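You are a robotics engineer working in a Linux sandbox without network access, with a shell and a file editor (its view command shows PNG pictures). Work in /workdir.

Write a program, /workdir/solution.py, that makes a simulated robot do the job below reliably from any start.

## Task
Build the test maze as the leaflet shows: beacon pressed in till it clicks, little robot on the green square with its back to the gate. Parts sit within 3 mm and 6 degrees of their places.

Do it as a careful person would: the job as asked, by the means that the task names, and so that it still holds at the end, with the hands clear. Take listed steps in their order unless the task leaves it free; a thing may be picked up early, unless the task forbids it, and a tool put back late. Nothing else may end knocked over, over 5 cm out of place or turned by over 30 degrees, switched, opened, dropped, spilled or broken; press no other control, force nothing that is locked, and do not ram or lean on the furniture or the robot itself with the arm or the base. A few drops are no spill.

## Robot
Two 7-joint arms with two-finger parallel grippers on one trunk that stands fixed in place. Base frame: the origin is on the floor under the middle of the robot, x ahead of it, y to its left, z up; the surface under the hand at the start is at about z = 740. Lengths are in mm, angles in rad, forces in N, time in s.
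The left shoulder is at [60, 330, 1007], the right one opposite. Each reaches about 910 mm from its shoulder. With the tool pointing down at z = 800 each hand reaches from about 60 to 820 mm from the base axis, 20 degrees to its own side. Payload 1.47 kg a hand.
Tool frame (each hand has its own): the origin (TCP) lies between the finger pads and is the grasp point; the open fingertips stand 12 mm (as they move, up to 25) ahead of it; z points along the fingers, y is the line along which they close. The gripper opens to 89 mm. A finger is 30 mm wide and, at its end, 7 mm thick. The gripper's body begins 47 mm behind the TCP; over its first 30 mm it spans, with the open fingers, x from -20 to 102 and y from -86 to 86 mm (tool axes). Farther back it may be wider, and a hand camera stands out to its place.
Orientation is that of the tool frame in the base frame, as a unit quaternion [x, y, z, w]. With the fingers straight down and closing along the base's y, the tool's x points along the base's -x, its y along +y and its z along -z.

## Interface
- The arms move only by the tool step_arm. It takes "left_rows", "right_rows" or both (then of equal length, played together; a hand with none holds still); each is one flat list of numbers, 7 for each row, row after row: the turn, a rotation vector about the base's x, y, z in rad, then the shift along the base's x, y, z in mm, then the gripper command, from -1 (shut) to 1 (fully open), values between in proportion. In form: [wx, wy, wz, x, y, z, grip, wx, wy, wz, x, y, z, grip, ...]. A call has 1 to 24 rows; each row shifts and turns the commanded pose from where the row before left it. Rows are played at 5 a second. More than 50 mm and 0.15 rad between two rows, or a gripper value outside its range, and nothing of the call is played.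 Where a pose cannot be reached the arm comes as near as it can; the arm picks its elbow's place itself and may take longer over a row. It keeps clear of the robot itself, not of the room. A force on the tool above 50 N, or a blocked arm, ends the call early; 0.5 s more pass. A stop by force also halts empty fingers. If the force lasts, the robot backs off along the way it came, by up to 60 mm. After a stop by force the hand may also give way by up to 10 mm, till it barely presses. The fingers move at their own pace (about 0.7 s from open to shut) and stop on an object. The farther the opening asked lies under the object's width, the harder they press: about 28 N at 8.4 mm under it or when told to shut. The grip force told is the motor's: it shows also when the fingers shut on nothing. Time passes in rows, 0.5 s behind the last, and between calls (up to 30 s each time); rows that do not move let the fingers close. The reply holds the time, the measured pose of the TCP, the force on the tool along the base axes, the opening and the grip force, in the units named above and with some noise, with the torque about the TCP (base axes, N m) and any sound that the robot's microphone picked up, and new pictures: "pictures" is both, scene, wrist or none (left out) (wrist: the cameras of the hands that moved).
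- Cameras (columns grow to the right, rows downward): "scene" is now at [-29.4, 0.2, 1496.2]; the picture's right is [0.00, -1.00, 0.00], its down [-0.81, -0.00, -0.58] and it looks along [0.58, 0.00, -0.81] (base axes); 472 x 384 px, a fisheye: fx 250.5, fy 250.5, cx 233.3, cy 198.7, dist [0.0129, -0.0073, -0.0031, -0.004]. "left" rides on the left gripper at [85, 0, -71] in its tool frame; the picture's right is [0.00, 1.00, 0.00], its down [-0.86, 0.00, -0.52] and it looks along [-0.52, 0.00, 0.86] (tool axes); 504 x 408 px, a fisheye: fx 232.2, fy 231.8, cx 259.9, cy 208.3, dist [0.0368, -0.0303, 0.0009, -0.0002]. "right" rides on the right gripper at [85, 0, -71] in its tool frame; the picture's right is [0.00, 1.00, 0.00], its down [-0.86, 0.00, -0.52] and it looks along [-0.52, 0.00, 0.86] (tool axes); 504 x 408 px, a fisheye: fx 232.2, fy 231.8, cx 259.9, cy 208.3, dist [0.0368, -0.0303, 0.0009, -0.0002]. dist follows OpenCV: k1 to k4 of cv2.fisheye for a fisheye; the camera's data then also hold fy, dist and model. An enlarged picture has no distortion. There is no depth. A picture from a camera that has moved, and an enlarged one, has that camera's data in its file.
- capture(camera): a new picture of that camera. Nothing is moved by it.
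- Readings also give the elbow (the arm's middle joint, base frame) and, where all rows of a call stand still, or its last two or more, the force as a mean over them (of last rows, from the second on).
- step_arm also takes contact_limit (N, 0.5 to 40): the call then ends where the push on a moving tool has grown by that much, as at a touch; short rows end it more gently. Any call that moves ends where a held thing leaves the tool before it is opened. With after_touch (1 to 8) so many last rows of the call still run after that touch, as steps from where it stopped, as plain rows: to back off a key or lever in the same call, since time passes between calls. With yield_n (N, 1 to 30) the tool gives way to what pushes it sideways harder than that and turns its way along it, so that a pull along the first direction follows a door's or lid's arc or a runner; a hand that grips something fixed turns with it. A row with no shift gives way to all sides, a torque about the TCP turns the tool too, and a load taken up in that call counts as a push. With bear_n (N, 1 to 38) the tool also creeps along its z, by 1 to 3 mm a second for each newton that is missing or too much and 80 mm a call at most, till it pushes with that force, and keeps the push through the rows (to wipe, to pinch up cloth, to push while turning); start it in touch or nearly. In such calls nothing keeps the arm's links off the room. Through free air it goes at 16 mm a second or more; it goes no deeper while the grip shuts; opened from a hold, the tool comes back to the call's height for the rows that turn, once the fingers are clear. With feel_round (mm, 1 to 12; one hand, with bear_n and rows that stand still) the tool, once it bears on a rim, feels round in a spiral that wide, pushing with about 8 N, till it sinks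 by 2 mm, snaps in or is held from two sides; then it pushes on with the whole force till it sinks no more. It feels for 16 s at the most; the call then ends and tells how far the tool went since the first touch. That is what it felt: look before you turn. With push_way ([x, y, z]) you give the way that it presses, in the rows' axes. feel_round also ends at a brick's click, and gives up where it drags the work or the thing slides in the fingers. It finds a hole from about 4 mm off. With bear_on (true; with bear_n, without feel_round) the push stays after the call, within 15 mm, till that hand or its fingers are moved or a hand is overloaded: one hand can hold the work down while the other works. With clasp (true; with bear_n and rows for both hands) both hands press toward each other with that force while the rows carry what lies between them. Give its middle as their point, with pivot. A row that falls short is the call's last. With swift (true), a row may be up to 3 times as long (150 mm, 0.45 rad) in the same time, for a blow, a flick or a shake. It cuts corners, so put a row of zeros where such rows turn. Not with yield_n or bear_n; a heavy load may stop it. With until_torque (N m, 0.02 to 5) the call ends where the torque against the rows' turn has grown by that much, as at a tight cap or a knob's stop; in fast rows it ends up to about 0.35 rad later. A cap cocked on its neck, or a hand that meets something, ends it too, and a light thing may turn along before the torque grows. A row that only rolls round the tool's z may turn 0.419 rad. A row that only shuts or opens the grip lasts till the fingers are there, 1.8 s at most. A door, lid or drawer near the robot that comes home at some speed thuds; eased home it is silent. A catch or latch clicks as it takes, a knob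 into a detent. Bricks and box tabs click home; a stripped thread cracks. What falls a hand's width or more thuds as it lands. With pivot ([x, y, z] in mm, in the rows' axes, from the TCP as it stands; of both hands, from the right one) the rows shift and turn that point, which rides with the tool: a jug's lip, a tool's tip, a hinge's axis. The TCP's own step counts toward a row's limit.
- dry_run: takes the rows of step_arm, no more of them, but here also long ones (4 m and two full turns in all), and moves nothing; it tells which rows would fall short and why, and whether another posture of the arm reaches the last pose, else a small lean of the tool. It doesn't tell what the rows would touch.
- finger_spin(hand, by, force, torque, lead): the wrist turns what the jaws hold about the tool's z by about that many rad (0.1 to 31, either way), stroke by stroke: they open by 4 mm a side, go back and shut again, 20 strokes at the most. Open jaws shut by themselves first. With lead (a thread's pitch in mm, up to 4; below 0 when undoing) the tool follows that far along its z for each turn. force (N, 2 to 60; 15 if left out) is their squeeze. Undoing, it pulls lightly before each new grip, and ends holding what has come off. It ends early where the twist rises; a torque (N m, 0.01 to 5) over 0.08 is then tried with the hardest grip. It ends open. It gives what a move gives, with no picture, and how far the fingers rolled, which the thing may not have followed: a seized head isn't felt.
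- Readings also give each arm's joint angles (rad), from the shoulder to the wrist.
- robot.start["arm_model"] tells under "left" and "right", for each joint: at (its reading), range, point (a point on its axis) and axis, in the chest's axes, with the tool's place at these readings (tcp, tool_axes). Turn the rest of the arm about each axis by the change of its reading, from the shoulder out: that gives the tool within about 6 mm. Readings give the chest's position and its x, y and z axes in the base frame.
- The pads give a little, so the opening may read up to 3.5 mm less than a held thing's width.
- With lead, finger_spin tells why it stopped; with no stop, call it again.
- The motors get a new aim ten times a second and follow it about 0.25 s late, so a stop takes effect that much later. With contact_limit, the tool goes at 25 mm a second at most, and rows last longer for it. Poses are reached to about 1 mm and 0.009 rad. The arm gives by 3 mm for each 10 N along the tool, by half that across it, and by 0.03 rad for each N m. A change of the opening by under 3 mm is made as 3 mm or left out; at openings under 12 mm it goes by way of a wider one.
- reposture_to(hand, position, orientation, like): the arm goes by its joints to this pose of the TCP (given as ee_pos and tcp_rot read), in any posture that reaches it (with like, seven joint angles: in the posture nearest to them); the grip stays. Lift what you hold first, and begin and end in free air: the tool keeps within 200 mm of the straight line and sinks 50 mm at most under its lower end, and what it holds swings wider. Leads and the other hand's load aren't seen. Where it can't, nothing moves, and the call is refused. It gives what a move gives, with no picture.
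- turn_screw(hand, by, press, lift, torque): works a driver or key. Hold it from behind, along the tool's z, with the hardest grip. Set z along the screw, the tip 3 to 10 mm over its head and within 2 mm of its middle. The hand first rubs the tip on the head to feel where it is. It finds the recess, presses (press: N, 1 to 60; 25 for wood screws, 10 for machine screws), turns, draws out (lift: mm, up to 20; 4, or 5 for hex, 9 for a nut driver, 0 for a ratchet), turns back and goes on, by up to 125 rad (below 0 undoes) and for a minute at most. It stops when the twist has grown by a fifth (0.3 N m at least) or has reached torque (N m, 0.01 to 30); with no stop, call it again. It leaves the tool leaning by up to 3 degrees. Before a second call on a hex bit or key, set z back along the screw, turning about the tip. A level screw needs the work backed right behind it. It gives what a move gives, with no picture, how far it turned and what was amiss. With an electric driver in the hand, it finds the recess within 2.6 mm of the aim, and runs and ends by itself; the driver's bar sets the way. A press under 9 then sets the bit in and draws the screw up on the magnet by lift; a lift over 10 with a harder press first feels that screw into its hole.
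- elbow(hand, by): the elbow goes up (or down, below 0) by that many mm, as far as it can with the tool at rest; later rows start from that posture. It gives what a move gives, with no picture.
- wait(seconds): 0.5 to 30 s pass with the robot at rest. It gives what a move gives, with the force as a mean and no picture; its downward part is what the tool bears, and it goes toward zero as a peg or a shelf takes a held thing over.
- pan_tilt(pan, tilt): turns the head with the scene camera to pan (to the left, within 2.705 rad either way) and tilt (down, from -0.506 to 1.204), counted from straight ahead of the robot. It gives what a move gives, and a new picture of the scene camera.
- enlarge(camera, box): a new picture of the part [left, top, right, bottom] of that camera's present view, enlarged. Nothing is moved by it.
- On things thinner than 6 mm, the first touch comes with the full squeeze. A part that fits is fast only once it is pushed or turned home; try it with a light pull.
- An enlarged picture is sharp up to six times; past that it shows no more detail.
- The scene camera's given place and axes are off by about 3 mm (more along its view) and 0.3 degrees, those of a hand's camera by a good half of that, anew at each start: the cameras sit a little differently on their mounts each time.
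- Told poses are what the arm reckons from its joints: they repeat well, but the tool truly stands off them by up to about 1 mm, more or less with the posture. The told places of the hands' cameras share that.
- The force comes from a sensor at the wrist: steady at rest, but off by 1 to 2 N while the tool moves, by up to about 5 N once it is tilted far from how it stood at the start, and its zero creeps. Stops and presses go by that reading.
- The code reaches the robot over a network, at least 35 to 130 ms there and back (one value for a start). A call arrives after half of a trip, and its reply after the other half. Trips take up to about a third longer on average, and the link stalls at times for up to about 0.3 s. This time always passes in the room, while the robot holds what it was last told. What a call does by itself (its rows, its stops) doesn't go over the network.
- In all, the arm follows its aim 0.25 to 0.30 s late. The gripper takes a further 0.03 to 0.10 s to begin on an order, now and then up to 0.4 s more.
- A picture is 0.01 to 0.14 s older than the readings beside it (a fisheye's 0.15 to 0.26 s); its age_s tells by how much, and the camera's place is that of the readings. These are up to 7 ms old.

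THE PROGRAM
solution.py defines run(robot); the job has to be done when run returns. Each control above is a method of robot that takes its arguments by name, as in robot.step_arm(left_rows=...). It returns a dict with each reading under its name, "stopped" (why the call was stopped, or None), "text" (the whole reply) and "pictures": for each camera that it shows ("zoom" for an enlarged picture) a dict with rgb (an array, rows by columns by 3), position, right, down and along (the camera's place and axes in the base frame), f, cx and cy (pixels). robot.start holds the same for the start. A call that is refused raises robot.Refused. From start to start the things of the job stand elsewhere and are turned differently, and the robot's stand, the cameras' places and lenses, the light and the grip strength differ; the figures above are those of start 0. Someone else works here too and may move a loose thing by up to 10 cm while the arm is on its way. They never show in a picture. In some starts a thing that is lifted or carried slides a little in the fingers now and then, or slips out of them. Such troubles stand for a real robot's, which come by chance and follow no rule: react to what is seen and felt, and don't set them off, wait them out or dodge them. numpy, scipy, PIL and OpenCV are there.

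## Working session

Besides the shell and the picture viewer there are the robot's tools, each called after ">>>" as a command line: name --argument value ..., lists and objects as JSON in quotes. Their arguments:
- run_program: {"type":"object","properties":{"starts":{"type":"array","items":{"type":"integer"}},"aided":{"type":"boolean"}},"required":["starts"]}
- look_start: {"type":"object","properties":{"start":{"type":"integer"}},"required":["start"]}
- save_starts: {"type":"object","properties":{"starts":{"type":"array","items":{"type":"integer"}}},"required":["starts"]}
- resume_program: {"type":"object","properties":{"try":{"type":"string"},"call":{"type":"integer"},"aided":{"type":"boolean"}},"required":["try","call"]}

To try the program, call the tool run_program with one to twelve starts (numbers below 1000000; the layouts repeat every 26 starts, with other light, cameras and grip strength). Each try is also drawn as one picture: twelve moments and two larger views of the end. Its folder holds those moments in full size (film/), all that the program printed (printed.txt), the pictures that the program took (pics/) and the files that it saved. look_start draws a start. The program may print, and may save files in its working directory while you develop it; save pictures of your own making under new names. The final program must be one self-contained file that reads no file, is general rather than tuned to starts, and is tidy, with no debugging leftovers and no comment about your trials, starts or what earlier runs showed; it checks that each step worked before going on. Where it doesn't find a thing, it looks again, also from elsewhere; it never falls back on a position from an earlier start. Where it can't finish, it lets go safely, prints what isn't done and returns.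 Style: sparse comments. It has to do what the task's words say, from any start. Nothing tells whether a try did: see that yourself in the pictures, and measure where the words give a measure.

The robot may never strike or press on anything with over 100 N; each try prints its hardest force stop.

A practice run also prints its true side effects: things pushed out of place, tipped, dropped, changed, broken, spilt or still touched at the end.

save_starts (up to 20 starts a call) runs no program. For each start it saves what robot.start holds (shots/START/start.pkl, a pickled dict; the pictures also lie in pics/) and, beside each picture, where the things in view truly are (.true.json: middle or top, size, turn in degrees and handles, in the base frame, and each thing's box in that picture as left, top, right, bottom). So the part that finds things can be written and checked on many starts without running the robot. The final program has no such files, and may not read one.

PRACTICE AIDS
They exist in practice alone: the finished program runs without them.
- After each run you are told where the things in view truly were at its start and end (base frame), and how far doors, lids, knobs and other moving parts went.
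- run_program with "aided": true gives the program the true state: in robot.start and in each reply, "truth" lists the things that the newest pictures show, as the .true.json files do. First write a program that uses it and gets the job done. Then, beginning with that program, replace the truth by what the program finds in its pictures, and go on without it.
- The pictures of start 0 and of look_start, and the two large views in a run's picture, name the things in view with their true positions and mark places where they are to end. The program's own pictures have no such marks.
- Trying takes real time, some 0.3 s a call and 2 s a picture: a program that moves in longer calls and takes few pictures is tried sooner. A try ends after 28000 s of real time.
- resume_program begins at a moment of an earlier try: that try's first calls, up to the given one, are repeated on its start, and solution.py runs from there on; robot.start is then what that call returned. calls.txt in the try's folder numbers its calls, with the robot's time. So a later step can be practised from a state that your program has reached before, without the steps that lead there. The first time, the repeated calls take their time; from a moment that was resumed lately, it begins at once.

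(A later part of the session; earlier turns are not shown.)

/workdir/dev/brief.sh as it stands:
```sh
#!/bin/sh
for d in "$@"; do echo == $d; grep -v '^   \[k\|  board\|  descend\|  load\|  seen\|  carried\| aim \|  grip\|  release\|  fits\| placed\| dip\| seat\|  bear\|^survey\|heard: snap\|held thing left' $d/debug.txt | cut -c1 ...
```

```bash
cd /workdir && cat runs/050_start40/debug.txt | cut -c1-170 | sed -n 1,400p | grep -n -v '^   \[k' | sed -n 95,260p; ls runs/050_start40
```

```text
126:  load [-0.05 -0.07  0.04] [ 0.08 -0.17 -0.01] 0.88
128:  board [-0.71 -0.37  0.06] [-0.03  0.16  0.13] 0.81 0.81
130: aim [ -0.31  -0.86 -52.61] [-0.21  0.23  0.06]
131:  descend False [-0.53 -0.54  0.18]
132:  fits [(0.1, 0.91), (1.6, 0.84), (1.6, 0.84), (0.8, 0.85), (0.9, 0.85), (0.8, 0.85)]
133:  load [-0.03  0.01  0.03] [ 0.05 -0.01 -0.01] 0.91
135:  board [-0.16 -0.04 -0.06] [-0.11 -0.06 -0.03] 0.77 0.78
137: aim [-0.21  0.07  0.06] [-0.12 -0.01 -0.05]
138: seat 9 [0.42 0.03 0.63] [-0.3  0.3  0.5]
139:  release 5.0 26.4
140:  board [ 0.11 -0.31  0.11] [ 0.01  0.11 -0.09] 0.82 0.82
142: placed post [-0.04  0.08  0.77] 0.8 0.2 0.98 0.98 all 0.87 rival 0.58
143:MOVE post at [370, 235, 763] 0 [('right', 16, 0, 0.4)] 258.5
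145:  seen [-1.82 -0.17  0.07] [ 0.01  0.   -0.41] 0.65
146:  descend False [ 0.17  0.09 -0.13]
148:  seen [-1.17 -0.35 -0.  ] [ 0.    0.03 -0.26] 0.70
149:  descend False [-0.3   0.06  0.15]
150:  grip 16.0 [-0.5 -0.2  0.1]
151:  carried None 0.5710191438686658 [ 0.14  0.   -0.18  0.    0.15 -0.01 -0.09]
152:  fits [(0.3, 0.87), (0.4, 0.79), (0.7, 0.79), (6.4, 0.68), (9.2, 0.65), (0.7, 0.79)]
153:  load [ 0.16 -0.03  0.18] [ 0.09 -0.06  0.02] 0.87
155:  board [ 1.01 -0.39 -0.06] [ 0.12 -0.15  0.01] 0.80 0.80
157: aim [ -0.19   0.34 -52.46] [ 0.02 -0.21 -0.06]
158:  descend False [-0.16 -0.12 -0.77]
159:  fits [(0.0, 0.91), (0.2, 0.84), (0.9, 0.84), (0.1, 0.83), (2.0, 0.83), (1.1, 0.84)]
160:  load [-0.   -0.01  0.01] [0.03 0.   0.02] 0.91
162:  board [ 0.21 -0.53 -0.55] [-0.03 -0.03  0.03] 0.80 0.80
164: aim [ 0.24 -0.45 -0.44] [-0.06 -0.03  0.05]
165: seat 9 [0.5  0.53 1.21] [0.1 0.5 0.2]
166:  release 5.0 26.0
167:  board [0.21 0.41 0.46] [ 0.04 -0.08 -0.01] 0.80 0.80
169: placed post [0.14 0.07 0.84] 0.9 0.3 0.92 0.92 all 0.79 rival 0.55
170:MOVE beacon at [705, 448, 752] 90 [('left', 24, 0, 6.3)] 305.0
172:  seen [ 0.64 -1.02 -0.  ] [-0.9   0.36  0.07] 0.79
173:  descend False [-0.07  0.31  0.26]
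175:  seen [ 0.16 -0.9   0.04] [-0.54  0.22  0.23] 0.80
176:  descend False [ 0.38 -0.01  0.81]
177:  grip 24.0 [ 0.   0.1 -0.5]
178:  carried None 0.5205630024376134 [ 0.97  0.15 -0.96  0.25  2.07 -0.6  -1.64]
179:  fits [(0.2, 0.77), (1.7, 0.71), (3.4, 0.64), (1.7, 0.73), (1.8, 0.74), (3.3, 0.64)]
180:  load [ 0.03 -0.07  0.09] [ 0.06 -0.16 -0.06] 0.77
182:  board [-0.63  0.71 -0.51] [0.01 0.1  0.07] 0.76 0.75
184: aim [ -0.62   0.86 -52.24] [0.1  0.26 0.08]
185:  descend False [-0.51  0.07  0.16]
186:  fits [(0.3, 0.79), (3.0, 0.74), (3.0, 0.58), (3.1, 0.57), (3.1, 0.73), (3.0, 0.73)]
187:  load [ 0.11  0.07 -0.02] [-0.08  0.13  0.11] 0.79
189:  board [-0.51 -0.27  1.27] [-0.22  0.38 -0.1 ] 0.82 0.84
191: aim [-0.03 -0.19  0.36] [-0.35  0.25 -0.09]
192: seat 9 [1.41 0.38 0.75] [0.1 0.3 0.3]
193:  bear [ 0.   0.  -0.2] [-1.7  0.5  4. ] [ 0.   0.  -2.5]
194:  bear [-0.1  0.  -0.4] [-1.1  0.7  6.3] [-0.7  0.2 -5. ]
195:  bear [ 0.  -0.2 -0.4] [-2.   0.8  8.8] [-1.   0.5 -7.5]
196:  bear [ 0.4  0.  -0.8] [-1.7  0.1 12.1] [ -1.8   1.  -10. ]
197:      >> heard: snap
198:  bear [-0.2  0.1 -1.9] [-1.5  0.3 13.5] [ -2.9   1.  -12.5]
199:  release 5.0 33.6
200:  board [ 0.39  0.29 -0.73] [ 0.11 -0.33  0.06] 0.82 0.82
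202: placed beacon [-0.59 -0.03 -0.37] 0.4 1.1 0.90 0.86 all 0.81 rival 0.45
203:MOVE wall at [784, 76, 758] 0 [('left', 10, 0, 3.9)] 360.6
205:  seen [-0.02 -0.9   0.27] [-0.03 -0.02 -0.06] 0.91
206:  descend False [-0.57  0.42  0.55]
208:  seen [-0.18 -0.69 -0.15] [-0.04 -0.02 -0.12] 0.94
209:  descend False [-0.23  0.21  0.67]
210:  grip 10.0 [ 0.1  0.1 -0.4]
211:  carried None 0.7455361921815848 [-0.27  0.04  0.35  0.02 -0.21 -0.06  0.12]
212:  fits [(0.3, 0.79), (8.3, 0.71), (6.7, 0.78), (1.3, 0.69), (12.9, 0.68), (3.0, 0.68)]
213:  load [ 0.02 -0.16  0.03] [ 0.08  0.02 -0.15] 0.79
215:  board [-0.18 -0.02  0.24] [-0.06  0.12 -0.11] 0.86 0.86
217: aim [ -0.19  -1.1  -41.05] [-0.04  0.11 -0.18]
218:  descend False [-0.53 -0.45  0.18]
219:  fits [(0.1, 0.8), (4.6, 0.81), (1.5, 0.76), (8.3, 0.81), (1.3, 0.63), (5.1, 0.71)]
220:  load [-3.91  0.04  0.17] [ 0.05 -6.21 -0.08] 0.81
222:  board [ 0.21  0.08 -0.  ] [ 0.09 -0.04  0.02] 0.85 0.86
224: aim [0.2  2.91 1.05] [-6.12 -0.02 -0.07]
225:  fits [(0.1, 0.92), (2.9, 0.74), (1.5, 0.74), (0.8, 0.84), (7.8, 0.79), (11.6, 0.71)]
226:  load [-0.02 -0.1  -0.02] [ 0.01 -0.01 -0.03] 0.92
228:  board [-0.35  0.04 -0.58] [-0.03  0.04 -0.05] 0.87 0.87
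230: aim [-0.3   0.03 -0.66] [-0.04  0.03 -0.08]
231:  fits [(0.1, 0.88), (1.4, 0.79), (4.3, 0.79), (10.2, 0.75), (0.9, 0.79), (6.7, 0.69)]
232:  load [ 0.03  0.01 -0.  ] [-0.02 -0.03  0.02] 0.88
234: dip 0 1 [-0.   -0.47 -4.83] 0.2501923933955247 [-0.4  0.2  1.6]
235: seat 8 [ 0.71  0.82 21.85] [-0.1  0.7 -0.3]
236: seat 13 [ 1.16 -0.01 18.14] [-0.2  0.4  0.3]
237:  release 5.0 20.0
238:  board [0.34 0.26 0.49] [-0.   -0.05  0.06] 0.86 0.86
240:  board [ 0.72  0.81 -0.38] [ 0.14 -0.07  0.07] 0.82 0.82
242: placed wall [ 0.   -1.23 -0.91] 1.6 2.1 0.05 0.13 all -0.43 rival -0.12
243:MOVE wall at [403, 18, 758] 0 [('left', 10, 0, 0.5)] 413.3
245:  seen [-1.56 -0.23 -0.3 ] [-0.   -0.    0.13] 0.93
246:  descend False [-0.45  0.42 -0.73]
248:  seen [-0.92  0.07 -0.45] [0.02 0.01 0.17] 0.90
249:  descend False [ 0.    0.14 -0.27]
250:  grip 10.0 [-0.2  0.  -0.2]
251:  carried None 0.8288536675399754 [ 0.1  -0.01 -0.13 -0.01  0.09  0.01 -0.05]
252:  fits [(0.4, 0.95), (0.5, 0.89), (0.6, 0.89), (4.5, 0.77), (0.6, 0.88), (4.4, 0.76)]
253:  load [ 0.14 -0.09  0.17] [0.07 0.15 0.  ] 0.95
255:  board [ 0.56 -1.09  0.06] [-0.14  0.05 -0.1 ] 0.87 0.87
257: aim [ -0.92  -0.87 -47.54] [ 0.01  0.11 -0.01]
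258:  descend False [ 0.01 -0.53 -0.38]
259:  fits [(0.1, 0.94), (0.5, 0.88), (0.4, 0.88), (0.2, 0.88), (0.7, 0.9), (0.7, 0.9)]
260:  load [0.02 0.02 0.07] [ 0.    0.06 -0.03] 0.94
262:  board [0.35 0.36 0.39] [-0.03 -0.02 -0.09] 0.80 0.80
264: aim [0.39 0.34 0.39] [ 0.03 -0.02 -0.12]
265:  fits [(0.1, 0.95), (0.6, 0.9), (0.5, 0.9), (0.3, 0.88), (1.0, 0.9), (0.4, 0.91)]
266:  load [0.   0.   0.03] [-0.03  0.02  0.01] 0.95
268: dip 0 1 [-0.17 -0.31 -5.15] 0.05690826998712835 [-0.2  0.2 -0.5]
269: seat 8 [ 0.67 -0.42  0.26] [-0.6  0.4  0.6]
270:  release 5.0 20.0
271:  board [-0.09 -0.   -0.13] [0.05 0.01 0.18] 0.84 0.84
273: placed wall [ 0.46 -0.57  0.64] 0.9 0.9 1.00 1.00 all 0.96 rival 0.85
274:MOVE wall at [526, -195, 763] 8 [('right', 10, 0, 0.3)] 463.8
276:  seen [-0.93  5.14  3.52] [ 7.73  0.29 -0.04] 0.79
277:  descend False [-0.33 -0.08 -0.28]
279:  seen [-0.8   4.39  2.99] [ 7.74  0.3  -0.02] 0.68
280:  descend False [-0.36 -0.04  0.06]
281:  grip 10.0 [0.1 0.7 0.9]
282:      >> heard: thud
283:      >> stopped in row 12 (right hand): the held thing left the tool; the commanded pose is now the measured one
284:!! The wall slipped out.
287:  board [ 0.29 -0.52 -0.2 ] [-0.08  0.07  0.22] 0.80 0.81
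288: placed post [-0.17  0.07  0.33] 0.4 0.2 0.75 0.74 all 0.77 rival 0.45
289: placed post [-0.01 -0.07  0.32] 0.3 1.1 0.80 0.80 all 0.63 rival 0.37
290: placed post [-0.36  0.15  0.51] 0.6 0.6 0.76 0.71 all 0.77 rival 0.59
291: placed post [ 0.12 -0.26  0.28] 0.4 0.6 0.91 0.91 all 0.80 rival 0.53
292: placed post [0.29 0.06 0.18] 0.3 0.1 0.82 0.81 all 0.80 rival 0.45
293: placed post [0.29 0.12 0.26] 0.4 0.3 0.80 0.80 all 0.79 rival 0.48
294: placed beacon [-0.32 -0.3   0.16] 0.5 0.2 0.78 0.77 all 0.57 rival 0.42
295: placed wall [-1.38 -0.53  3.01] 3.3 0.6 0.68 0.72 all 0.88 rival 0.73
297:  board [-0.12  0.71 -0.13] [ 0.17 -0.03 -0.2 ] 0.79 0.79
298: placed wall [-0.2  -0.22  0.8 ] 0.9 0.9 0.67 0.67 all 0.88 rival 0.71
300:MOVE wall at [538, -63, 759] 90 [('right', 36, 0, 2.4), ('right', 74, 0, 5.5), ('right', 10, 0, 0.3)] 514.7
302:  seen [ 0.16 -0.07  0.04] [0.03 0.01 0.07] 0.88
303:  descend False [0.11 0.13 0.01]
305:  seen [ 0.38 -0.27  0.32] [-0.1   0.04 -0.02] 0.75
306:  descend False [-0.32 -0.4  -0.08]
307:  grip 36.0 [-0.4  0.5  0.9]
308:  carried None 0.6862797661030309 [ 0.06  0.   -0.06 -0.    0.01  0.   -0.01]
310:  fits [(0.4, 0.84), (0.5, 0.77), (4.0, 0.67), (3.1, 0.51), (0.6, 0.78), (0.5, 0.76)]
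311:  load [0.13 0.06 0.21] [-0.05  0.21  0.04] 0.84
313:  descend False [-0.39  0.24  0.14]
314:  fits [(0.3, 0.85), (0.8, 0.78), (0.8, 0.77), (10.4, 0.35), (4.3, 0.57), (0.8, 0.78)]
315:  load [-0.06 -0.13  0.13] [-0.03 -0.09 -0.01] 0.85
317:  descend True [0.2  0.69 3.73]
318:  release 5.0 46.0
320:  board [ 1.01 -0.2   0.16] [-0.15 -0.12 -0.06] 0.82 0.82
321: placed post [-0.19  0.09  0.32] 0.4 0.3 0.79 0.79 all 0.76 rival 0.43
322: placed post [-0.13 -0.14  0.53] 0.6 0.9 0.79 0.79 all 0.65 rival 0.36
323: placed post [-0.4   0.18  0.66] 0.8 0.4 0.77 0.73 all 0.77 rival 0.59
324: placed post [ 0.09 -0.24  0.39] 0.5 0.5 0.92 0.92 all 0.80 rival 0.54
325: placed post [0.25 0.17 0.29] 0.4 0.1 0.75 0.75 all 0.75 rival 0.43
326: placed post [0.15 0.21 0.43] 0.5 0.3 0.79 0.79 all 0.78 rival 0.48
327: placed beacon [-0.16 -0.28  0.26] 0.5 0.4 0.80 0.80 all 0.55 rival 0.39
328: placed wall [-1.   -0.07  2.21] 2.4 1.0 0.63 0.64 all 0.88 rival 0.73
330:MOVE wall at [648, 175, 788] 44 [('left', 36, 0, 13.4), ('left', 74, 0, 7.1), ('left', 10, 0, 2.0)] 565.0
332:MOVE wall at [405, -304, 758] 0 [('right', 10, 0, 0.7)] 579.0
334:  seen [ 0.77 -0.15  0.11] [-0.02  0.02  0.01] 0.89
335:  descend False [-0.39 -0.   -0.01]
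337:  seen [ 0.26 -0.33 -0.34] [-0.02 -0.03  0.07] 0.94
338:  descend False [ 0.04  0.08 -0.56]
339:  grip 10.0 [-0.4  0.5  1.2]
340:  carried None 0.49181922598244665 [-0.04  0.01  0.06 -0.   -0.05  0.01  0.02]
341:  fits [(0.7, 0.8), (0.7, 0.72), (0.7, 0.75), (0.8, 0.71), (0.8, 0.73), (0.9, 0.76)]
342:  load [0.37 0.05 0.27] [ 0.08  0.29 -0.1 ] 0.80
344:  board [-0.71 -2.73 -0.22] [ 0.01  0.21 -0.34] 0.43 0.84
346: aim [  0.05  -2.44 -57.78] [ 0.11 -0.07 -0.43]
347:  descend False [-0.14 -0.25 -0.16]
calls.txt
debug.txt
film
film.png
k001_survey.jpg
k001_survey1.jpg
k001_survey2.jpg
k001_survey3.jpg
k001_survey4.jpg
k003_inspect.jpg
k005_inspect.jpg
k006_load.jpg
k007_aim.jpg
k008_load.jpg
k009_aim.jpg
k010_placed.jpg
k012_inspect.jpg
k014_inspect.jpg
k015_load.jpg
k016_aim.jpg
k017_load.jpg
k018_aim.jpg
k019_placed.jpg
k021_inspect.jpg
k023_inspect.jpg
k024_load.jpg
k025_aim.jpg
k026_load.jpg
k027_aim.jpg
k028_placed.jpg
k030_inspect.jpg
k032_inspect.jpg
k033_load.jpg
k034_aim.jpg
k035_load.jpg
k036_aim.jpg
k037_placed.jpg
k039_inspect.jpg
k041_inspect.jpg
k042_load.jpg
k043_aim.jpg
k044_load.jpg
k045_aim.jpg
k046_placed.jpg
k048_inspect.jpg
k050_inspect.jpg
k051_load.jpg
k052_aim.jpg
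k053_load.jpg
k054_aim.jpg
k055_placed.jpg
k057_inspect.jpg
k059_inspect.jpg
k060_load.jpg
k061_aim.jpg
k062_load.jpg
k063_aim.jpg
k064_placed.jpg
k066_inspect.jpg
k068_inspect.jpg
k069_load.jpg
k070_aim.jpg
k071_load.jpg
k072_aim.jpg
k073_load.jpg
k074_aim.jpg
k075_load.jpg
k076_placed.jpg
k077_placed.jpg
k079_inspect.jpg
k081_inspect.jpg
k082_load.jpg
k083_aim.jpg
k084_load.jpg
k085_aim.jpg
k086_load.jpg
k087_placed.jpg
k089_inspect.jpg
k091_inspect.jpg
k093_inspect.jpg
k095_inspect.jpg
k096_review.jpg
k096_review1.jpg
k096_review2.jpg
k096_review3.jpg
k097_review.jpg
k097_review1.jpg
k097_review2.jpg
k097_review3.jpg
k099_inspect.jpg
k101_inspect.jpg
k103_inspect.jpg
k104_load.jpg
k105_load.jpg
k107_inspect.jpg
k108_review.jpg
k108_review1.jpg
k108_review2.jpg
k108_review3.jpg
k110_inspect.jpg
k112_inspect.jpg
k114_inspect.jpg
k115_load.jpg
k116_aim.jpg
k117_load.jpg
k118_aim.jpg
k119_load.jpg
k120_placed.jpg
k122_inspect.jpg
k124_inspect.jpg
k125_review.jpg
k125_review1.jpg
k125_review2.jpg
k125_review3.jpg
k126_review.jpg
k126_review1.jpg
k126_review2.jpg
k126_review3.jpg
k128_inspect.jpg
k130_inspect.jpg
k131_review.jpg
k131_review1.jpg
k131_review2.jpg
k131_review3.jpg
k132_review.jpg
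k132_review1.jpg
k132_review2.jpg
k132_review3.jpg
k133_review.jpg
k133_review1.jpg
k133_review2.jpg
k133_review3.jpg
k134_survey.jpg
k134_survey1.jpg
k134_survey2.jpg
k134_survey3.jpg
k134_survey4.jpg
k135_review.jpg
k135_review1.jpg
k135_review2.jpg
k135_review3.jpg
k137_inspect.jpg
k139_inspect.jpg
k141_inspect.jpg
k142_load.jpg
k143_load.jpg
k145_inspect.jpg
k146_review.jpg
k146_review1.jpg
k146_review2.jpg
k146_review3.jpg
k148_inspect.jpg
k150_inspect.jpg
k151_load.jpg
k152_aim.jpg
k153_load.jpg
k154_aim.jpg
k155_placed.jpg
k156_review.jpg
k156_review1.jpg
k156_review2.jpg
k156_review3.jpg
k158_inspect.jpg
k160_inspect.jpg
k161_load.jpg
k162_aim.jpg
k163_load.jpg
k164_aim.jpg
k165_load.jpg
k166_placed.jpg
k168_inspect.jpg
k170_inspect.jpg
k171_load.jpg
k172_aim.jpg
k173_load.jpg
k174_aim.jpg
k175_load.jpg
k176_placed.jpg
k178_inspect.jpg
k180_inspect.jpg
k182_inspect.jpg
k184_inspect.jpg
k186_inspect.jpg
k188_inspect.jpg
k189_review.jpg
k189_review1.jpg
k189_review2.jpg
k189_review3.jpg
k191_inspect.jpg
k193_inspect.jpg
k195_inspect.jpg
k197_inspect.jpg
k199_inspect.jpg
k201_inspect.jpg
k202_load.jpg
k203_load.jpg
k205_inspect.jpg
k207_inspect.jpg
k209_inspect.jpg
k211_inspect.jpg
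k212_load.jpg
k213_load.jpg
k215_inspect.jpg
k217_inspect.jpg
k219_inspect.jpg
k220_load.jpg
k221_aim.jpg
k222_load.jpg
k223_aim.jpg
k224_load.jpg
k225_placed.jpg
k227_inspect.jpg
k229_inspect.jpg
k231_inspect.jpg
k232_review.jpg
k232_review1.jpg
k232_review2.jpg
k232_review3.jpg
k233_review.jpg
k233_review1.jpg
k233_review2.jpg
k233_review3.jpg
k235_inspect.jpg
k237_inspect.jpg
k239_inspect.jpg
k241_inspect.jpg
k243_inspect.jpg
k244_load.jpg
k245_load.jpg
k247_inspect.jpg
k249_inspect.jpg
k251_inspect.jpg
k253_inspect.jpg
k254_load.jpg
k255_load.jpg
k257_inspect.jpg
k259_inspect.jpg
k261_inspect.jpg
k262_load.jpg
k263_aim.jpg
k264_load.jpg
k265_aim.jpg
k266_load.jpg
k267_placed.jpg
k269_inspect.jpg
k271_inspect.jpg
k272_load.jpg
k273_aim.jpg
k274_load.jpg
k275_aim.jpg
k276_placed.jpg
k278_inspect.jpg
k280_inspect.jpg
k281_load.jpg
k282_aim.jpg
k283_load.jpg
k284_aim.jpg
k285_load.jpg
k286_placed.jpg
k287_review.jpg
k287_review1.jpg
k287_review2.jpg
k287_review3.jpg
kept.pkl
log.pkl
pics
printed.txt
solution.py
```

```bash
cd /workdir && grep -n -v '^   \[k\|  fits\|  board' runs/050_start40/debug.txt | cut -c1-200 | sed -n '/MOVE wall at \[648, 175/,/MOVE wall at \[525, -424/p' | grep -v 'placed post'; grep -l 'heard: pop' runs/*/debug.txt
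```

```text
330:MOVE wall at [648, 175, 788] 44 [('left', 36, 0, 13.4), ('left', 74, 0, 7.1), ('left', 10, 0, 2.0)] 565.0
332:MOVE wall at [405, -304, 758] 0 [('right', 10, 0, 0.7)] 579.0
334:  seen [ 0.77 -0.15  0.11] [-0.02  0.02  0.01] 0.89
335:  descend False [-0.39 -0.   -0.01]
337:  seen [ 0.26 -0.33 -0.34] [-0.02 -0.03  0.07] 0.94
338:  descend False [ 0.04  0.08 -0.56]
339:  grip 10.0 [-0.4  0.5  1.2]
340:  carried None 0.49181922598244665 [-0.04  0.01  0.06 -0.   -0.05  0.01  0.02]
342:  load [0.37 0.05 0.27] [ 0.08  0.29 -0.1 ] 0.80
346: aim [  0.05  -2.44 -57.78] [ 0.11 -0.07 -0.43]
347:  descend False [-0.14 -0.25 -0.16]
349:  load [ 0.03 -0.02 -0.03] [ 0.   -0.01  0.05] 0.93
353: aim [0.28 0.54 0.35] [0.04 0.02 0.14]
355:  load [ 0.05 -0.03 -0.03] [-0.02  0.06  0.04] 0.95
357: dip 0 1 [ 0.28 -0.27 -5.37] 0.41660116182401585 [0.2 1.  0.6]
358: seat 8 [0.08 0.65 0.53] [0.  0.7 1.1]
359:  release 5.0 20.0
362: placed wall [-0.07  0.2   0.8 ] 0.9 0.7 0.98 1.00 all 0.95 rival 0.84
363:!! No way was found to bring a wall.
373: placed beacon [ 0.06 -0.09  0.1 ] 0.1 0.3 0.77 0.77 all 0.30 rival 0.12
374: placed wall [-1.44 -0.54  2.9 ] 3.2 0.7 0.66 0.67 all 0.88 rival 0.72
375: placed wall [ 0.63  0.56 -0.33] 0.9 0.5 0.90 0.92 all 0.95 rival 0.78
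378: placed beacon [ 0.09 -0.23 -0.08] 0.4 0.5 0.77 0.74 all 0.47 rival 0.36
379: placed wall [-0.03 -0.09  0.69] 0.8 1.1 0.69 0.69 all 0.89 rival 0.72
381:!! No way was found to bring a wall.
391: placed beacon [-0.06 -0.17  0.03] 0.2 0.3 0.77 0.79 all 0.30 rival 0.11
392: placed wall [-1.12 -0.39  2.48] 2.7 0.9 0.64 0.64 all 0.87 rival 0.72
393: placed wall [ 0.59  0.65 -0.5 ] 1.0 0.7 0.89 0.87 all 0.96 rival 0.80
396: placed beacon [-0.14 -0.31  0.34] 0.7 0.6 0.68 0.68 all 0.43 rival 0.29
397: placed wall [-0.1  -0.05  0.68] 0.7 0.9 0.72 0.71 all 0.89 rival 0.72
399:!! The beacon cannot be pressed.
407: placed wall [0.01 0.54 1.01] 1.0 1.7 0.63 0.64 all 0.87 rival 0.72
408: placed wall [ 0.59  0.63 -0.64] 1.1 0.5 0.92 0.90 all 0.96 rival 0.76
410:!! The beacon cannot be pressed.
417:survey [616.37  49.84 755.65] ['board', 'leaflet', 'wall holder', 'post holder'] [('robot at [670, 526, 766]', 0, 0.64), ('gate at [357, -112, 759]', 0, 0.84), ('beacon at [701, 176, 781]', 0, 0.4
425: placed wall [-0.02  0.47  0.88] 0.9 1.1 0.61 0.64 all 0.87 rival 0.70
426: placed wall [ 0.43  0.6  -0.6 ] 1.0 0.8 0.94 0.98 all 0.96 rival 0.77
428:MOVE wall at [658, 170, 791] 40 [('left', 10, 0, 1.1)] 732.5
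430:  seen [-0.39 -0.26 -1.42] [ 0.04 -0.04  0.41] 0.89
431:  descend False [ 0.03  0.09 -0.16]
433:  seen [-0.43 -0.08 -1.44] [0.08 0.06 0.23] 0.89
434:  descend False [-0.17  0.05  0.06]
435:  grip 10.0 [ 0.2  0.  -0.3]
436:  carried None 0.763478666858227 [ 0. -0. -0.  0. -0. -0.  0.]
439:  load [-0.67  0.03  2.07] [-0.03  1.97 -0.09] 0.84
441:  descend False [ 0.06  0.28 -0.03]
443:  load [-0.   -0.1  -0.04] [ 0.09 -0.04  0.04] 0.94
445:  descend True [0.2  0.39 3.19]
446:  release 5.0 20.0
455: placed wall [-0.45  0.13  1.08] 1.1 1.7 0.60 0.66 all 0.87 rival 0.72
456: placed wall [ 0.5   0.66 -0.74] 1.1 0.5 0.95 0.97 all 0.96 rival 0.79
458:MOVE beacon at [700, 175, 781] 0 [('left', 24, 0, 4.9)] 777.5
460:  seen [ 0.47  1.77 -0.67] [ 0.02 -0.05  0.82] 0.63
461:  descend False [-0.28  0.01  0.1 ]
463:  seen [ 0.83  1.63 -0.22] [ 0.05 -0.06  0.16] 0.69
464:  descend False [-0.27 -0.21  0.16]
465:  grip 24.0 [ 0.3 -0.1 -0.3]
466:      >> heard: pop
467:  carried None 0.6749863613014311 [-0.05 -0.    0.06  0.   -0.04  0.    0.02]
469:  load [0.19 0.12 0.28] [-0.33 -0.26 -0.05] 0.68
473: aim [  0.04   0.2  -52.62] [ 0.52 -0.11 -0.03]
474:  descend False [-0.33 -0.44 -0.6 ]
476:  load [0.   0.01 0.01] [ 0.03  0.04 -0.  ] 0.76
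480: aim [-0.04  0.12  0.26] [-0.11  0.14  0.03]
481: seat 9 [0.75 0.07 1.43] [-0.2  0.4  0.5]
482:  bear [ 0.   0.  -0.1] [-0.8  0.4  3.6] [ 0.   0.  -2.5]
483:  bear [ 0.1  0.  -0.1] [-0.8  0.5  5.7] [-0.3  0.2 -5. ]
484:  bear [ 0.1  0.  -0.2] [-2.7  1.1  8.8] [-0.7  0.4 -7.5]
485:  bear [-0.2  0.1 -0.3] [-1.6  0.4 10.9] [ -1.9   0.8 -10. ]
486:  bear [-0.1  0.1 -0.4] [-2.7  0.8 13.5] [ -2.3   0.9 -12.5]
487:      >> heard: snap
488:  bear [ 0.   0.4 -1.4] [-3.   1.4 15.8] [ -3.3   1.1 -15. ]
489:  release 5.0 33.6
492: placed beacon [0.34 0.18 0.67] 0.8 0.3 0.91 0.91 all 0.74 rival 0.49
500: placed wall [ 1.2  -0.35  0.74] 1.1 1.7 0.64 0.70 all 0.89 rival 0.73
501: placed wall [ 0.59  0.61 -0.43] 1.0 0.6 0.89 0.96 all 0.96 rival 0.80
502: placed beacon [-0.34 -0.31  0.22] 0.5 0.3 0.83 0.82 all 0.80 rival 0.62
504:MOVE wall at [378, 326, 758] 0 [('left', 10, 0, 1.8)] 828.4
506:  seen [0.09 0.21 0.21] [-0.01  0.01 -0.19] 0.90
507:  descend False [0.22 0.24 0.28]
509:  seen [-0.18 -0.19 -0.3 ] [-0.04 -0.04 -0.09] 0.92
510:  descend False [-0.36 -0.41 -0.23]
511:  grip 10.0 [ 0.1  0.1 -0.5]
512:  carried None 0.8346075884878466 [-0.01 -0.    0.01  0.   -0.01  0.    0.  ]
514:  load [ 1.68 -0.13  4.37] [0.09 4.12 0.  ] 0.86
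518: aim [  0.09  -2.91 -37.32] [4.25 0.08 0.04]
519:  descend False [-0.07  0.14  0.29]
521:  load [-0.03  0.   -0.07] [ 0.02 -0.03  0.01] 0.94
525: aim [-0.43  0.04 -0.45] [-0.09 -0.01 -0.02]
527:  load [-0.01 -0.03 -0.06] [-0.   -0.06  0.04] 0.97
529: dip 0 -1 [ 0.19  0.21 -4.85] 0.07271198567265591 [ 0.1  0.4 -0.8]
530: seat 8 [ 0.86  0.06 -0.09] [ 0.1  0.3 -0.4]
531:  release 3.0 16.0
534: placed wall [ 0.32 -0.98  0.28] 1.0 0.3 0.98 1.00 all 0.96 rival 0.85
535:MOVE wall at [734, -328, 763] 9 [('right', 10, 0, 0.4)] 874.6
537:  seen [ 1.12 -6.4   3.47] [-8.59 -1.19 -0.53] 0.62
538:  descend False [ 0.05 -0.09  0.48]
540:  seen [ 0.83 -6.05  3.07] [-8.62 -1.21  0.22] 0.66
541:  descend False [ 0.12 -0.36 -0.13]
542:  grip 10.0 [0.  0.8 1.4]
543:  carried None 0.6245407864470717 [-0.35  0.08  0.44 -0.   -0.31  0.02  0.19]
545:  load [-5.15 -0.03  3.48] [ 0.02 -8.6   0.08] 0.84
549: aim [ -0.03  -0.83 -36.71] [ 8.82  0.06 -0.06]
550:  descend False [ 0.04  0.3  -0.12]
552:  load [-0.02 -0.09 -0.05] [-0.02  0.02  0.1 ] 0.85
556: aim [0.   0.03 0.27] [-0.07  0.03  0.15]
558:  load [-0.03 -0.01 -0.04] [0.07 0.14 0.  ] 0.90
560: dip 0 1 [-0.21 -0.03 -5.07] 0.09919808591154552 [-0.5 -0.3  0.4]
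561: seat 8 [ 0.93  0.18 -0.47] [-0.7 -0.5  1.1]
562:  release 5.0 20.0
565: placed wall [0.48 0.66 0.32] 0.9 0.9 0.98 0.99 all 0.95 rival 0.92
566:MOVE wall at [525, -424, 746] 90 [('right', 74, 0, 5.3), ('right', 10, 0, 0.3)] 929.7
runs/039_start141/debug.txt
runs/050_start40/debug.txt
```

```bash
cd /workdir && sed -n 305,386p src/70_job.py
```

```text
        """Looks at a part from close by and grips it. Says whether it was where the move has it."""
        rig, hand, planned = self.rig, move.hand, part.pose
        part.misses.append(move.tool_at(planned))
        self.travel(hand, self.planner.hover(hand, move.tool_at(planned), FULL_OPEN))
        self.approaches += 1
        if self.approaches < 3:
            part.misses.pop()
        rig.grip(hand, FULL_OPEN)
        for radius in (120, part.shape.radius + 15):
            self.inspect(hand, part.middle, radius)
            part = self.find_again(move.kind, planned)
            if part is None:
                return False
            log('  seen', (part.pose - planned)[:3, 3], np.degrees(difference(part.pose, planned)[1]), '%.2f' % part.quality)
            tool, others = move.tool_at(part.pose), self.scene.things(part)
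            (gap,), (cost,) = self.planner.room(tool[None], move.width, others, WIDE_GAPS if move.swing else OPEN_GAPS)
            if not np.isfinite(cost + self.planner.table_cost(tool[None], move.width)[0]):
                return False
            if radius > 100:
                self.come_near(hand, tool)
        try:
            rig.grip(hand, move.width + 2 * gap)
            short = self.descend(hand, tool, 5, 4)
            if short > 3:
                raise Trouble(f'the fingers met something at the {part}')
            if short > 0.1:
                rig.shift(hand, way_up(tool))
            offset = (inverse(tool) @ rig.tool(hand))[:3, 3]
            rig.grip(hand, max(move.width - 10, 0))
            log('  grip', rig.width(hand), rig.force(hand))
            if not move.width - 4 < rig.width(hand) < move.width + 2:
                raise Trouble(f'the grasp of the {part} failed')
        except Trouble:
            part.misses.append(tool)
            rig.grip(hand, move.width + 2 * gap)
            raise
        self.scene.parts.remove(part)
        self.load, self.approaches = move, 0
        move.grasp = move.grasp @ frame(offset * (1, 0, 1))
        return True

    def come_near(self, hand, tool):
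        """Lowers the open hand toward a pose as far as it stays well clear of everything."""
        boxes, halves = hand_boxes(FULL_OPEN)
        swept = [np.concatenate(pair) for pair in zip((boxes, halves), boxes_of((span(16), span(45), (-50, 25))))]
        up = way_up(tool)
        poses = shifted(tool, up * np.arange(10, (self.rig.aims[hand] - tool)[2, 3], 5)[:, None] / up[2])
        free = clearance(poses[:, None] @ swept[0], swept[1], self.scene.things(), 10, 110 * up) > 7
        if free.any() and self.descend(hand, poses[free.argmax()]) > 1:
            raise Trouble('the hand met something')

    def let_go(self):
        """Opens the fingers as far as there is room, and rises. Gives the part as it was left."""
        move, part, rig = self.load, self.held()[0], self.rig
        (gap,), _ = self.planner.room(rig.tool(move.hand)[None], move.width, self.scene.things(), RELEASE_GAPS)
        self.load = None
        # The fingers spring as they open, so at the gate the hand first leans away from the little robot.
        at_gate = move.kind == 'gate' and move.goal is not None
        if at_gate:
            rig.shift(move.hand, -3 * self.scene.board.pose[:3, 0], pace=1.5)
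        rig.grip(move.hand, move.width + 2 * max(gap, RELEASE_GAPS[-1][0]))
        if at_gate:
            rig.shift(move.hand, 2.2 * self.scene.board.pose[:3, 0], pace=1.5)
        log('  release', gap, rig.width(move.hand))
        self.scene.parts.append(part)
        self.rise(move.hand, 8)
        rig.open(move.hand)
        return part

    def set_down(self):
        """Lowers the load onto the table, if its spot is still free."""
        move, scene = self.load, self.scene
        spot = Thing(move.kind, move.target).middle
        self.inspect(move.hand, spot, 90)
        known = self.measure_load()
        tool = move.target @ move.grasp
        free = min(part_clearance(move.kind, move.target[None], scene.parts)[0],
                   clearance((tool @ self.body(move.hand)[0])[None], self.body(move.hand)[1], scene.parts)[0]) > 3
        if not free or (self.descend(move.hand, shifted(tool, 8 * Z), 5) > 2 and known):
            self.planner.taken.append(spot)
            raise Trouble(f'something is in the way of the {move.kind}')
        self.measure_load()
```

```bash
cd /workdir && sh dev/brief.sh runs/050_start182 runs/050_start183 runs/050_start185 runs/039_start141; grep -n -A8 -B3 "pop" src/50_rig.py
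```

```text
== runs/050_start182
MOVE beacon at [436, 416, 751] 90 [('left', 24, 0, 6.5)] 315.0
      >> the left tool went since the first touch: [-1.7, -5.7, -1.5]
  give way [ 0.7 -2.4  7.9]
  give way [ 0.5 -1.3  4.4]
  give way [ 1.4 -0.9  2.1]
 felt [-2.05 -1.53  9.04]
      >> the left tool went since the first touch: [3.7, 2.6, -0.9]
  give way [-1.2  2.3  7.3]
  give way [1.5 0.4 2.8]
  give way [ 1.3 -0.5  2. ]
 felt [3.95 4.99 9.98]
!! The beacon sits badly in the hand.
!! Something is in the way of the beacon.
MOVE beacon at [350, -126, 751] 90 [('left', 24, 0, 3.0)] 445.5
MOVE wall at [699, -238, 763] 10 [('right', 10, 0, 1.9)] 600.8
MOVE wall at [875, -181, 758] 0 [('right', 74, 0, 2.1), ('right', 10, 0, 0.6)] 710.2
MOVE wall at [788, -277, 758] 0 [('right', 74, 0, 1.2), ('right', 10, 0, 0.6)] 810.6
!! real 1163 cpu 122 calls 611 clock 1018
== runs/050_start183
MOVE beacon at [558, 203, 751] 90 [('left', 72, 0, 6.7), ('left', 24, 0, 2.7)] 302.6
MOVE beacon at [501, 450, 751] 90 [('left', 24, 0, 3.0)] 346.5
MOVE wall at [658, 117, 791] 42 [('left', 10, 0, 2.0)] 465.8
MOVE wall at [749, -224, 761] 8 [('right', 10, 0, 0.5)] 520.2
MOVE wall at [895, -266, 757] 0 [('right', 10, -35, 6.7)] 679.6
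MOVE gate at [534, -373, 745] 90 [('right', 74, 0, 5.3), ('right', 10, 0, 5.2)] 844.0
!! The gate does not go in.
  by joints
!! real 1190 cpu 126 calls 675 clock 1079
== runs/050_start185
MOVE beacon at [500, 110, 752] 90 [('right', 24, 0, 6.4), ('right', 24, 0, 7.1)] 318.5
MOVE beacon at [627, -455, 752] 90 [('right', 24, 0, 7.2)] 372.9
MOVE beacon at [625, -455, 751] 90 [('right', 24, 0, 7.4)] 384.1
MOVE wall at [709, 170, 790] 40 [('left', 10, 0, 2.4)] 501.5
MOVE wall at [818, -211, 764] 11 [('right', 10, 0, 1.5)] 558.0
MOVE wall at [818, -211, 764] 12 [('right', 10, 0, 6.9)] 570.5
  by joints
MOVE wall at [639, -313, 763] 12 [('right', 10, 0, 0.4)] 676.5
MOVE wall at [894, -222, 758] 0 [('right', 74, 0, 2.4), ('right', 10, 0, 0.9)] 782.4
!! Something is in the way of the wall.
!! real 1145 cpu 131 calls 605 clock 1028
== runs/039_start141
MOVE beacon at [440, 233, 751] 90 [('right', 24, 0, 2.7)] 301.6
MOVE beacon at [441, 233, 750] 90 [('right', 24, 0, 6.9)] 307.6
  by joints
      >> the right tool went since the first touch: [-0.8, 1.6, -1.4]
 felt [-0.65  0.54  2.43]
      >> heard: pop
MOVE wall at [876, -439, 757] 0 [('right', 74, 0, 2.1), ('right', 10, 0, 0.4)] 624.4
MOVE gate at [506, -320, 744] 90 [('right', 36, 0, 5.8), ('left', 74, 0, 6.5), ('left', 10, 0, 4.9)] 770.7
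  by joints
MOVE gate at [350, 0, 744] 90 [('left', 74, 0, 6.4), ('left', 10, 0, 4.9)] 820.9
      >> the left forearm leant on something, up to 16 N
      >> stops so far: 1
      >> stopped in row 10 (left hand): the arm was blocked (forearm on something outside); the commanded pose is now the measured one
!! The arm was stopped on its way.
      >> the left forearm leant on something, up to 37 N
      >> stops so far: 2
      >> stopped in row 3 (left hand): the arm was blocked; the commanded pose is now the measured one
!! The arm was stopped on its way.
      >> the left forearm leant on something, up to 38 N
      >> stops so far: 3
      >> stopped in row 3 (left hand): the arm was blocked (forearm on something outside); the commanded pose is now the measured one
!! The arm was stopped on its way.
      >> the left forearm leant on something, up to 45 N
      >> hardest press of base, trunk or arm so far: 41 N
      >> stops so far: 4
      >> stopped in row 3 (left hand): the arm was blocked (forearm on something outside); the commanded pose is now the measured one
!! The arm was stopped on its way.
      >> the left forearm leant on something, up to 46 N
      >> hardest press of base, trunk or arm so far: 41 N
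      >> stops so far: 5
      >> stopped in row 3 (left hand): the arm was blocked; the commanded pose is now the measured one
!! The arm was stopped on its way.
      >> the left forearm leant on something, up to 37 N
      >> hardest press of base, trunk or arm so far: 41 N
      >> stops so far: 6
      >> stopped in row 3 (left hand): the arm was blocked; the commanded pose is now the measured one
!! The arm was stopped on its way.
      >> the left forearm leant on something, up to 48 N
      >> hardest press of base, trunk or arm so far: 45 N
      >> stops so far: 7
      >> stopped in row 3 (left hand): the arm was blocked (forearm on something outside); the commanded pose is now the measured one
!! The arm was stopped on its way.
      >> the left forearm leant on something, up to 34 N
      >> hardest press of base, trunk or arm so far: 45 N
      >> stops so far: 8
      >> stopped in row 3 (left hand): the arm was blocked; the commanded pose is now the measured one
!! The arm was stopped on its way.
      >> the left forearm leant on something, up to 45 N
      >> hardest press of base, trunk or arm so far: 45 N
      >> stops so far: 9
      >> stopped in row 3 (left hand): the arm was blocked; the commanded pose is now the measured one
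!! The arm was stopped on its way.
      >> the left forearm leant on something, up to 38 N
      >> hardest press of base, trunk or arm so far: 45 N
      >> stops so far: 9
      >> hardest press of base, trunk or arm so far: 45 N
      >> stops so far: 9
      >> hardest press of base, trunk or arm so far: 45 N
      >> stops so far: 9
      >> hardest press of base, trunk or arm so far: 45 N
      >> stops so far: 9
      >> hardest press of base, trunk or arm so far: 45 N
      >> stops so far: 9
      >> hardest press of base, trunk or arm so far: 45 N
      >> stops so far: 9
      >> hardest press of base, trunk or arm so far: 45 N
      >> stops so far: 9
      >> hardest press of base, trunk or arm so far: 45 N
      >> stops so far: 9
      >> hardest press of base, trunk or arm so far: 45 N
      >> stops so far: 9
      >> hardest press of base, trunk or arm so far: 45 N
      >> stops so far: 9
      >> hardest press of base, trunk or arm so far: 45 N
      >> stops so far: 9
      >> hardest press of base, trunk or arm so far: 45 N
      >> stops so far: 9
!! Not in place: 1 x gate.
!! real 1095 cpu 85 calls 548 clock 896
32-    def call(self, control, **arguments):
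33-        reply = getattr(self.robot, control)(**arguments)
34-        self.now.update(reply)
35:        # The beacon's catch snaps as it takes and pops as it lets go.
36:        for sound in re.findall('snap|click|pop', str(reply.get('heard'))):
37:            self.clicked = sound != 'pop'
38-        return reply
39-
40-    def tool(self, hand):
41-        return frame(self.now[hand + '_ee_pos'], Rotation.from_quat(self.now[hand + '_tcp_rot']).as_matrix())
42-
43-    def joints(self, hand):
44-        return np.array(self.now[hand + '_joint angles'], float)
45-
```

```bash
cd /workdir && grep -v '^   \[k\|  fits\|  board' runs/050_start183/debug.txt | cut -c1-170 | sed -n '/MOVE gate/,$p' | grep -v 'placed post\|placed wall' | head -90
```

```text
MOVE gate at [534, -373, 745] 90 [('right', 74, 0, 5.3), ('right', 10, 0, 5.2)] 844.0
  seen [-0.72  2.29 -0.62] [-0.01  0.06 -0.21] 0.76
  descend False [ 0.19 -0.35  0.29]
  seen [-0.46  2.17 -0.37] [-0.05  0.06 -0.11] 0.83
  descend False [-0.11 -0.23  0.22]
  grip 74.0 [1.1 2.1 0.6]
  carried None 0.4351761623694796 [-0.29  0.    0.29 -0.   -0.03  0.01  0.03]
  load [-0.48 -0.1   0.01] [ 0.21 -1.17 -0.  ] 0.68
  descend False [ 0.57 -0.43 -0.2 ]
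  load [-0.17 -0.05  0.06] [ 0.07 -0.62 -0.01] 0.79
  descend True [ 0.17 -0.39  5.02]
  release 5.0 84.0
MOVE gate at [401, -425, 757] 0 [('right', 10, 0, 5.2)] 893.4
  seen [0.1  0.23 0.37] [ 0.01 -0.05  0.11] 0.87
  descend False [ 0.03 -0.81  0.24]
  seen [ 0.21 -0.05  0.36] [-0.01 -0.03  0.01] 0.87
  descend False [-0.09 -0.44 -0.25]
  grip 10.0 [0.  0.6 0.4]
  carried None 0.4831429808907556 [ 0.14 -0.01 -0.16 -0.01  0.1   0.02 -0.07]
  load [ 0.08 -0.07  0.06] [ 0.04 -0.11  0.06] 0.84
 aim [  0.27  -1.32 -40.66] [ 0.03 -0.26 -0.08]
  descend False [ 0.24  0.01 -0.4 ]
  load [0.05 0.   0.  ] [0.04 0.05 0.01] 0.82
 aim [ 0.18  0.22 -0.09] [-0.1  -0.    0.03]
  load [ 0.09  0.05 -1.74] [ -0.05 -10.65   0.1 ] 0.73
 dip 0 -1 [ 0.54 -0.55 -3.05] 10.595133922921091 [0.  0.6 0.2]
  load [ 1.7  -0.03 -0.87] [ 0.03  0.36 -0.07] 0.77
 aim [-0.25 -7.82 -3.04] [10.4  -0.11 -0.04]
  descend False [-0.03  0.51  0.18]
  load [ 0.18 -0.04 -0.21] [ 0.02  0.03 -0.08] 0.69
 aim [ 0.47  0.07 -0.22] [-0.09  0.05  0.01]
  load [-2.23  0.11  2.  ] [-0.01 -0.39  0.01] 0.68
 dip 1.5 -1 [ 0.55  0.49 -4.11] 0.40096005888060815 [-0.8  2.4  0.6]
 seat 8 [ 0.58  0.72 30.33] [-0.4  1.4  1.2]
 seat 13 [ 0.58  0.83 30.01] [-0.3  1.2  1.5]
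  load [ 0.07 -0.04  0.03] [ 0.01  0.01 -0.03] 0.80
 aim [-0.58 -0.65  0.1 ] [-0.4   0.26  0.09]
  load [-0.13 -0.01 -0.12] [ 0.02 -0.02 -0.03] 0.80
 dip -1.5 -1 [-0.28  0.52 -4.93] 0.7065085567143466 [0.3 1.2 0. ]
 seat 8 [-0.1   0.72 30.69] [0.5 0.9 0.7]
 seat 13 [ 0.46  0.86 30.47] [-0.3  1.   1.3]
  load [0.17 0.01 0.1 ] [-0.02  0.01  0.04] 0.81
 aim [-0.52 -1.11 -0.17] [ 0.33 -0.06 -0.3 ]
  load [-0.03  0.01 -0.07] [ 0.03  0.06 -0.08] 0.77
 dip 0 -1 [-0.44  0.57 -4.39] 0.33119207402302114 [0.5 3.2 1.4]
 seat 8 [-0.37  0.5  30.5 ] [-0.1  1.9  1.6]
 seat 13 [-0.02  0.99 30.04] [-0.1  2.9  1.8]
!! The gate does not go in.
  by joints
  load [-0.21 -0.06  1.16] [ 0.31 10.57  0.1 ] 0.73
  descend False [-0.33 -0.81 -0.02]
  load [-0.08 -0.07 -0.06] [-0.04 -0.1   0.11] 0.77
  descend True [0.38 0.17 5.13]
  release 5.0 20.0
 placed beacon [-0.28 -0.29  0.13] 0.5 0.2 0.85 0.84 all 0.81 rival 0.60
 placed robot [ 0.4  -0.06 -0.01] 0.4 0.1 0.74 0.74 all 0.61 rival 0.47
MOVE gate at [375, 300, 757] 0 [('right', 10, 0, 5.3)] 1010.8
  seen [-0.08 -0.04  0.04] [ 0.   -0.02 -0.11] 0.79
  descend False [ 0.04  0.1  -0.02]
  seen [-0.16  0.03 -0.  ] [-0.    0.03 -0.04] 0.87
  descend False [-0.22  0.23  0.02]
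  grip 10.0 [0.1 1.3 0.4]
  carried None 0.5907183824169917 [-0.02  0.    0.02 -0.   -0.01 -0.    0.01]
  load [ 0.11 -0.11 -0.35] [ 0.02 -0.75  0.12] 0.81
 aim [ -0.45  -0.29 -40.95] [ 0.65 -0.28  0.15]
  descend False [-0.84  0.15  0.15]
  load [-0.    0.   -0.02] [ 0.04  0.17 -0.05] 0.86
 aim [0.02 0.07 0.14] [-0.26 -0.01  0.03]
  load [-0.01  0.07 -0.01] [-0.05  0.   -0.06] 0.78
 dip 0 -1 [-0.18  0.22 -5.17] 0.5088639626990608 [-0.1  0.2  0.9]
 seat 8 [ 0.07  0.14 -0.57] [0.4 0.7 0.7]
  release 1.3 12.8
 placed gate [-0.14 -0.25 -0.73] 0.8 1.2 0.95 0.90 all 0.92 rival 0.89
 placed beacon [-0.31 -0.26  0.15] 0.5 0.2 0.84 0.84 all 0.81 rival 0.60
 placed robot [ 0.38 -0.06 -0.01] 0.4 0.0 0.71 0.70 all 0.58 rival 0.41
 placed gate [-0.58  0.62 -0.31] 0.9 0.1 0.88 0.86 all 0.85 rival 0.71
!! real 1190 cpu 126 calls 675 clock 1079
```

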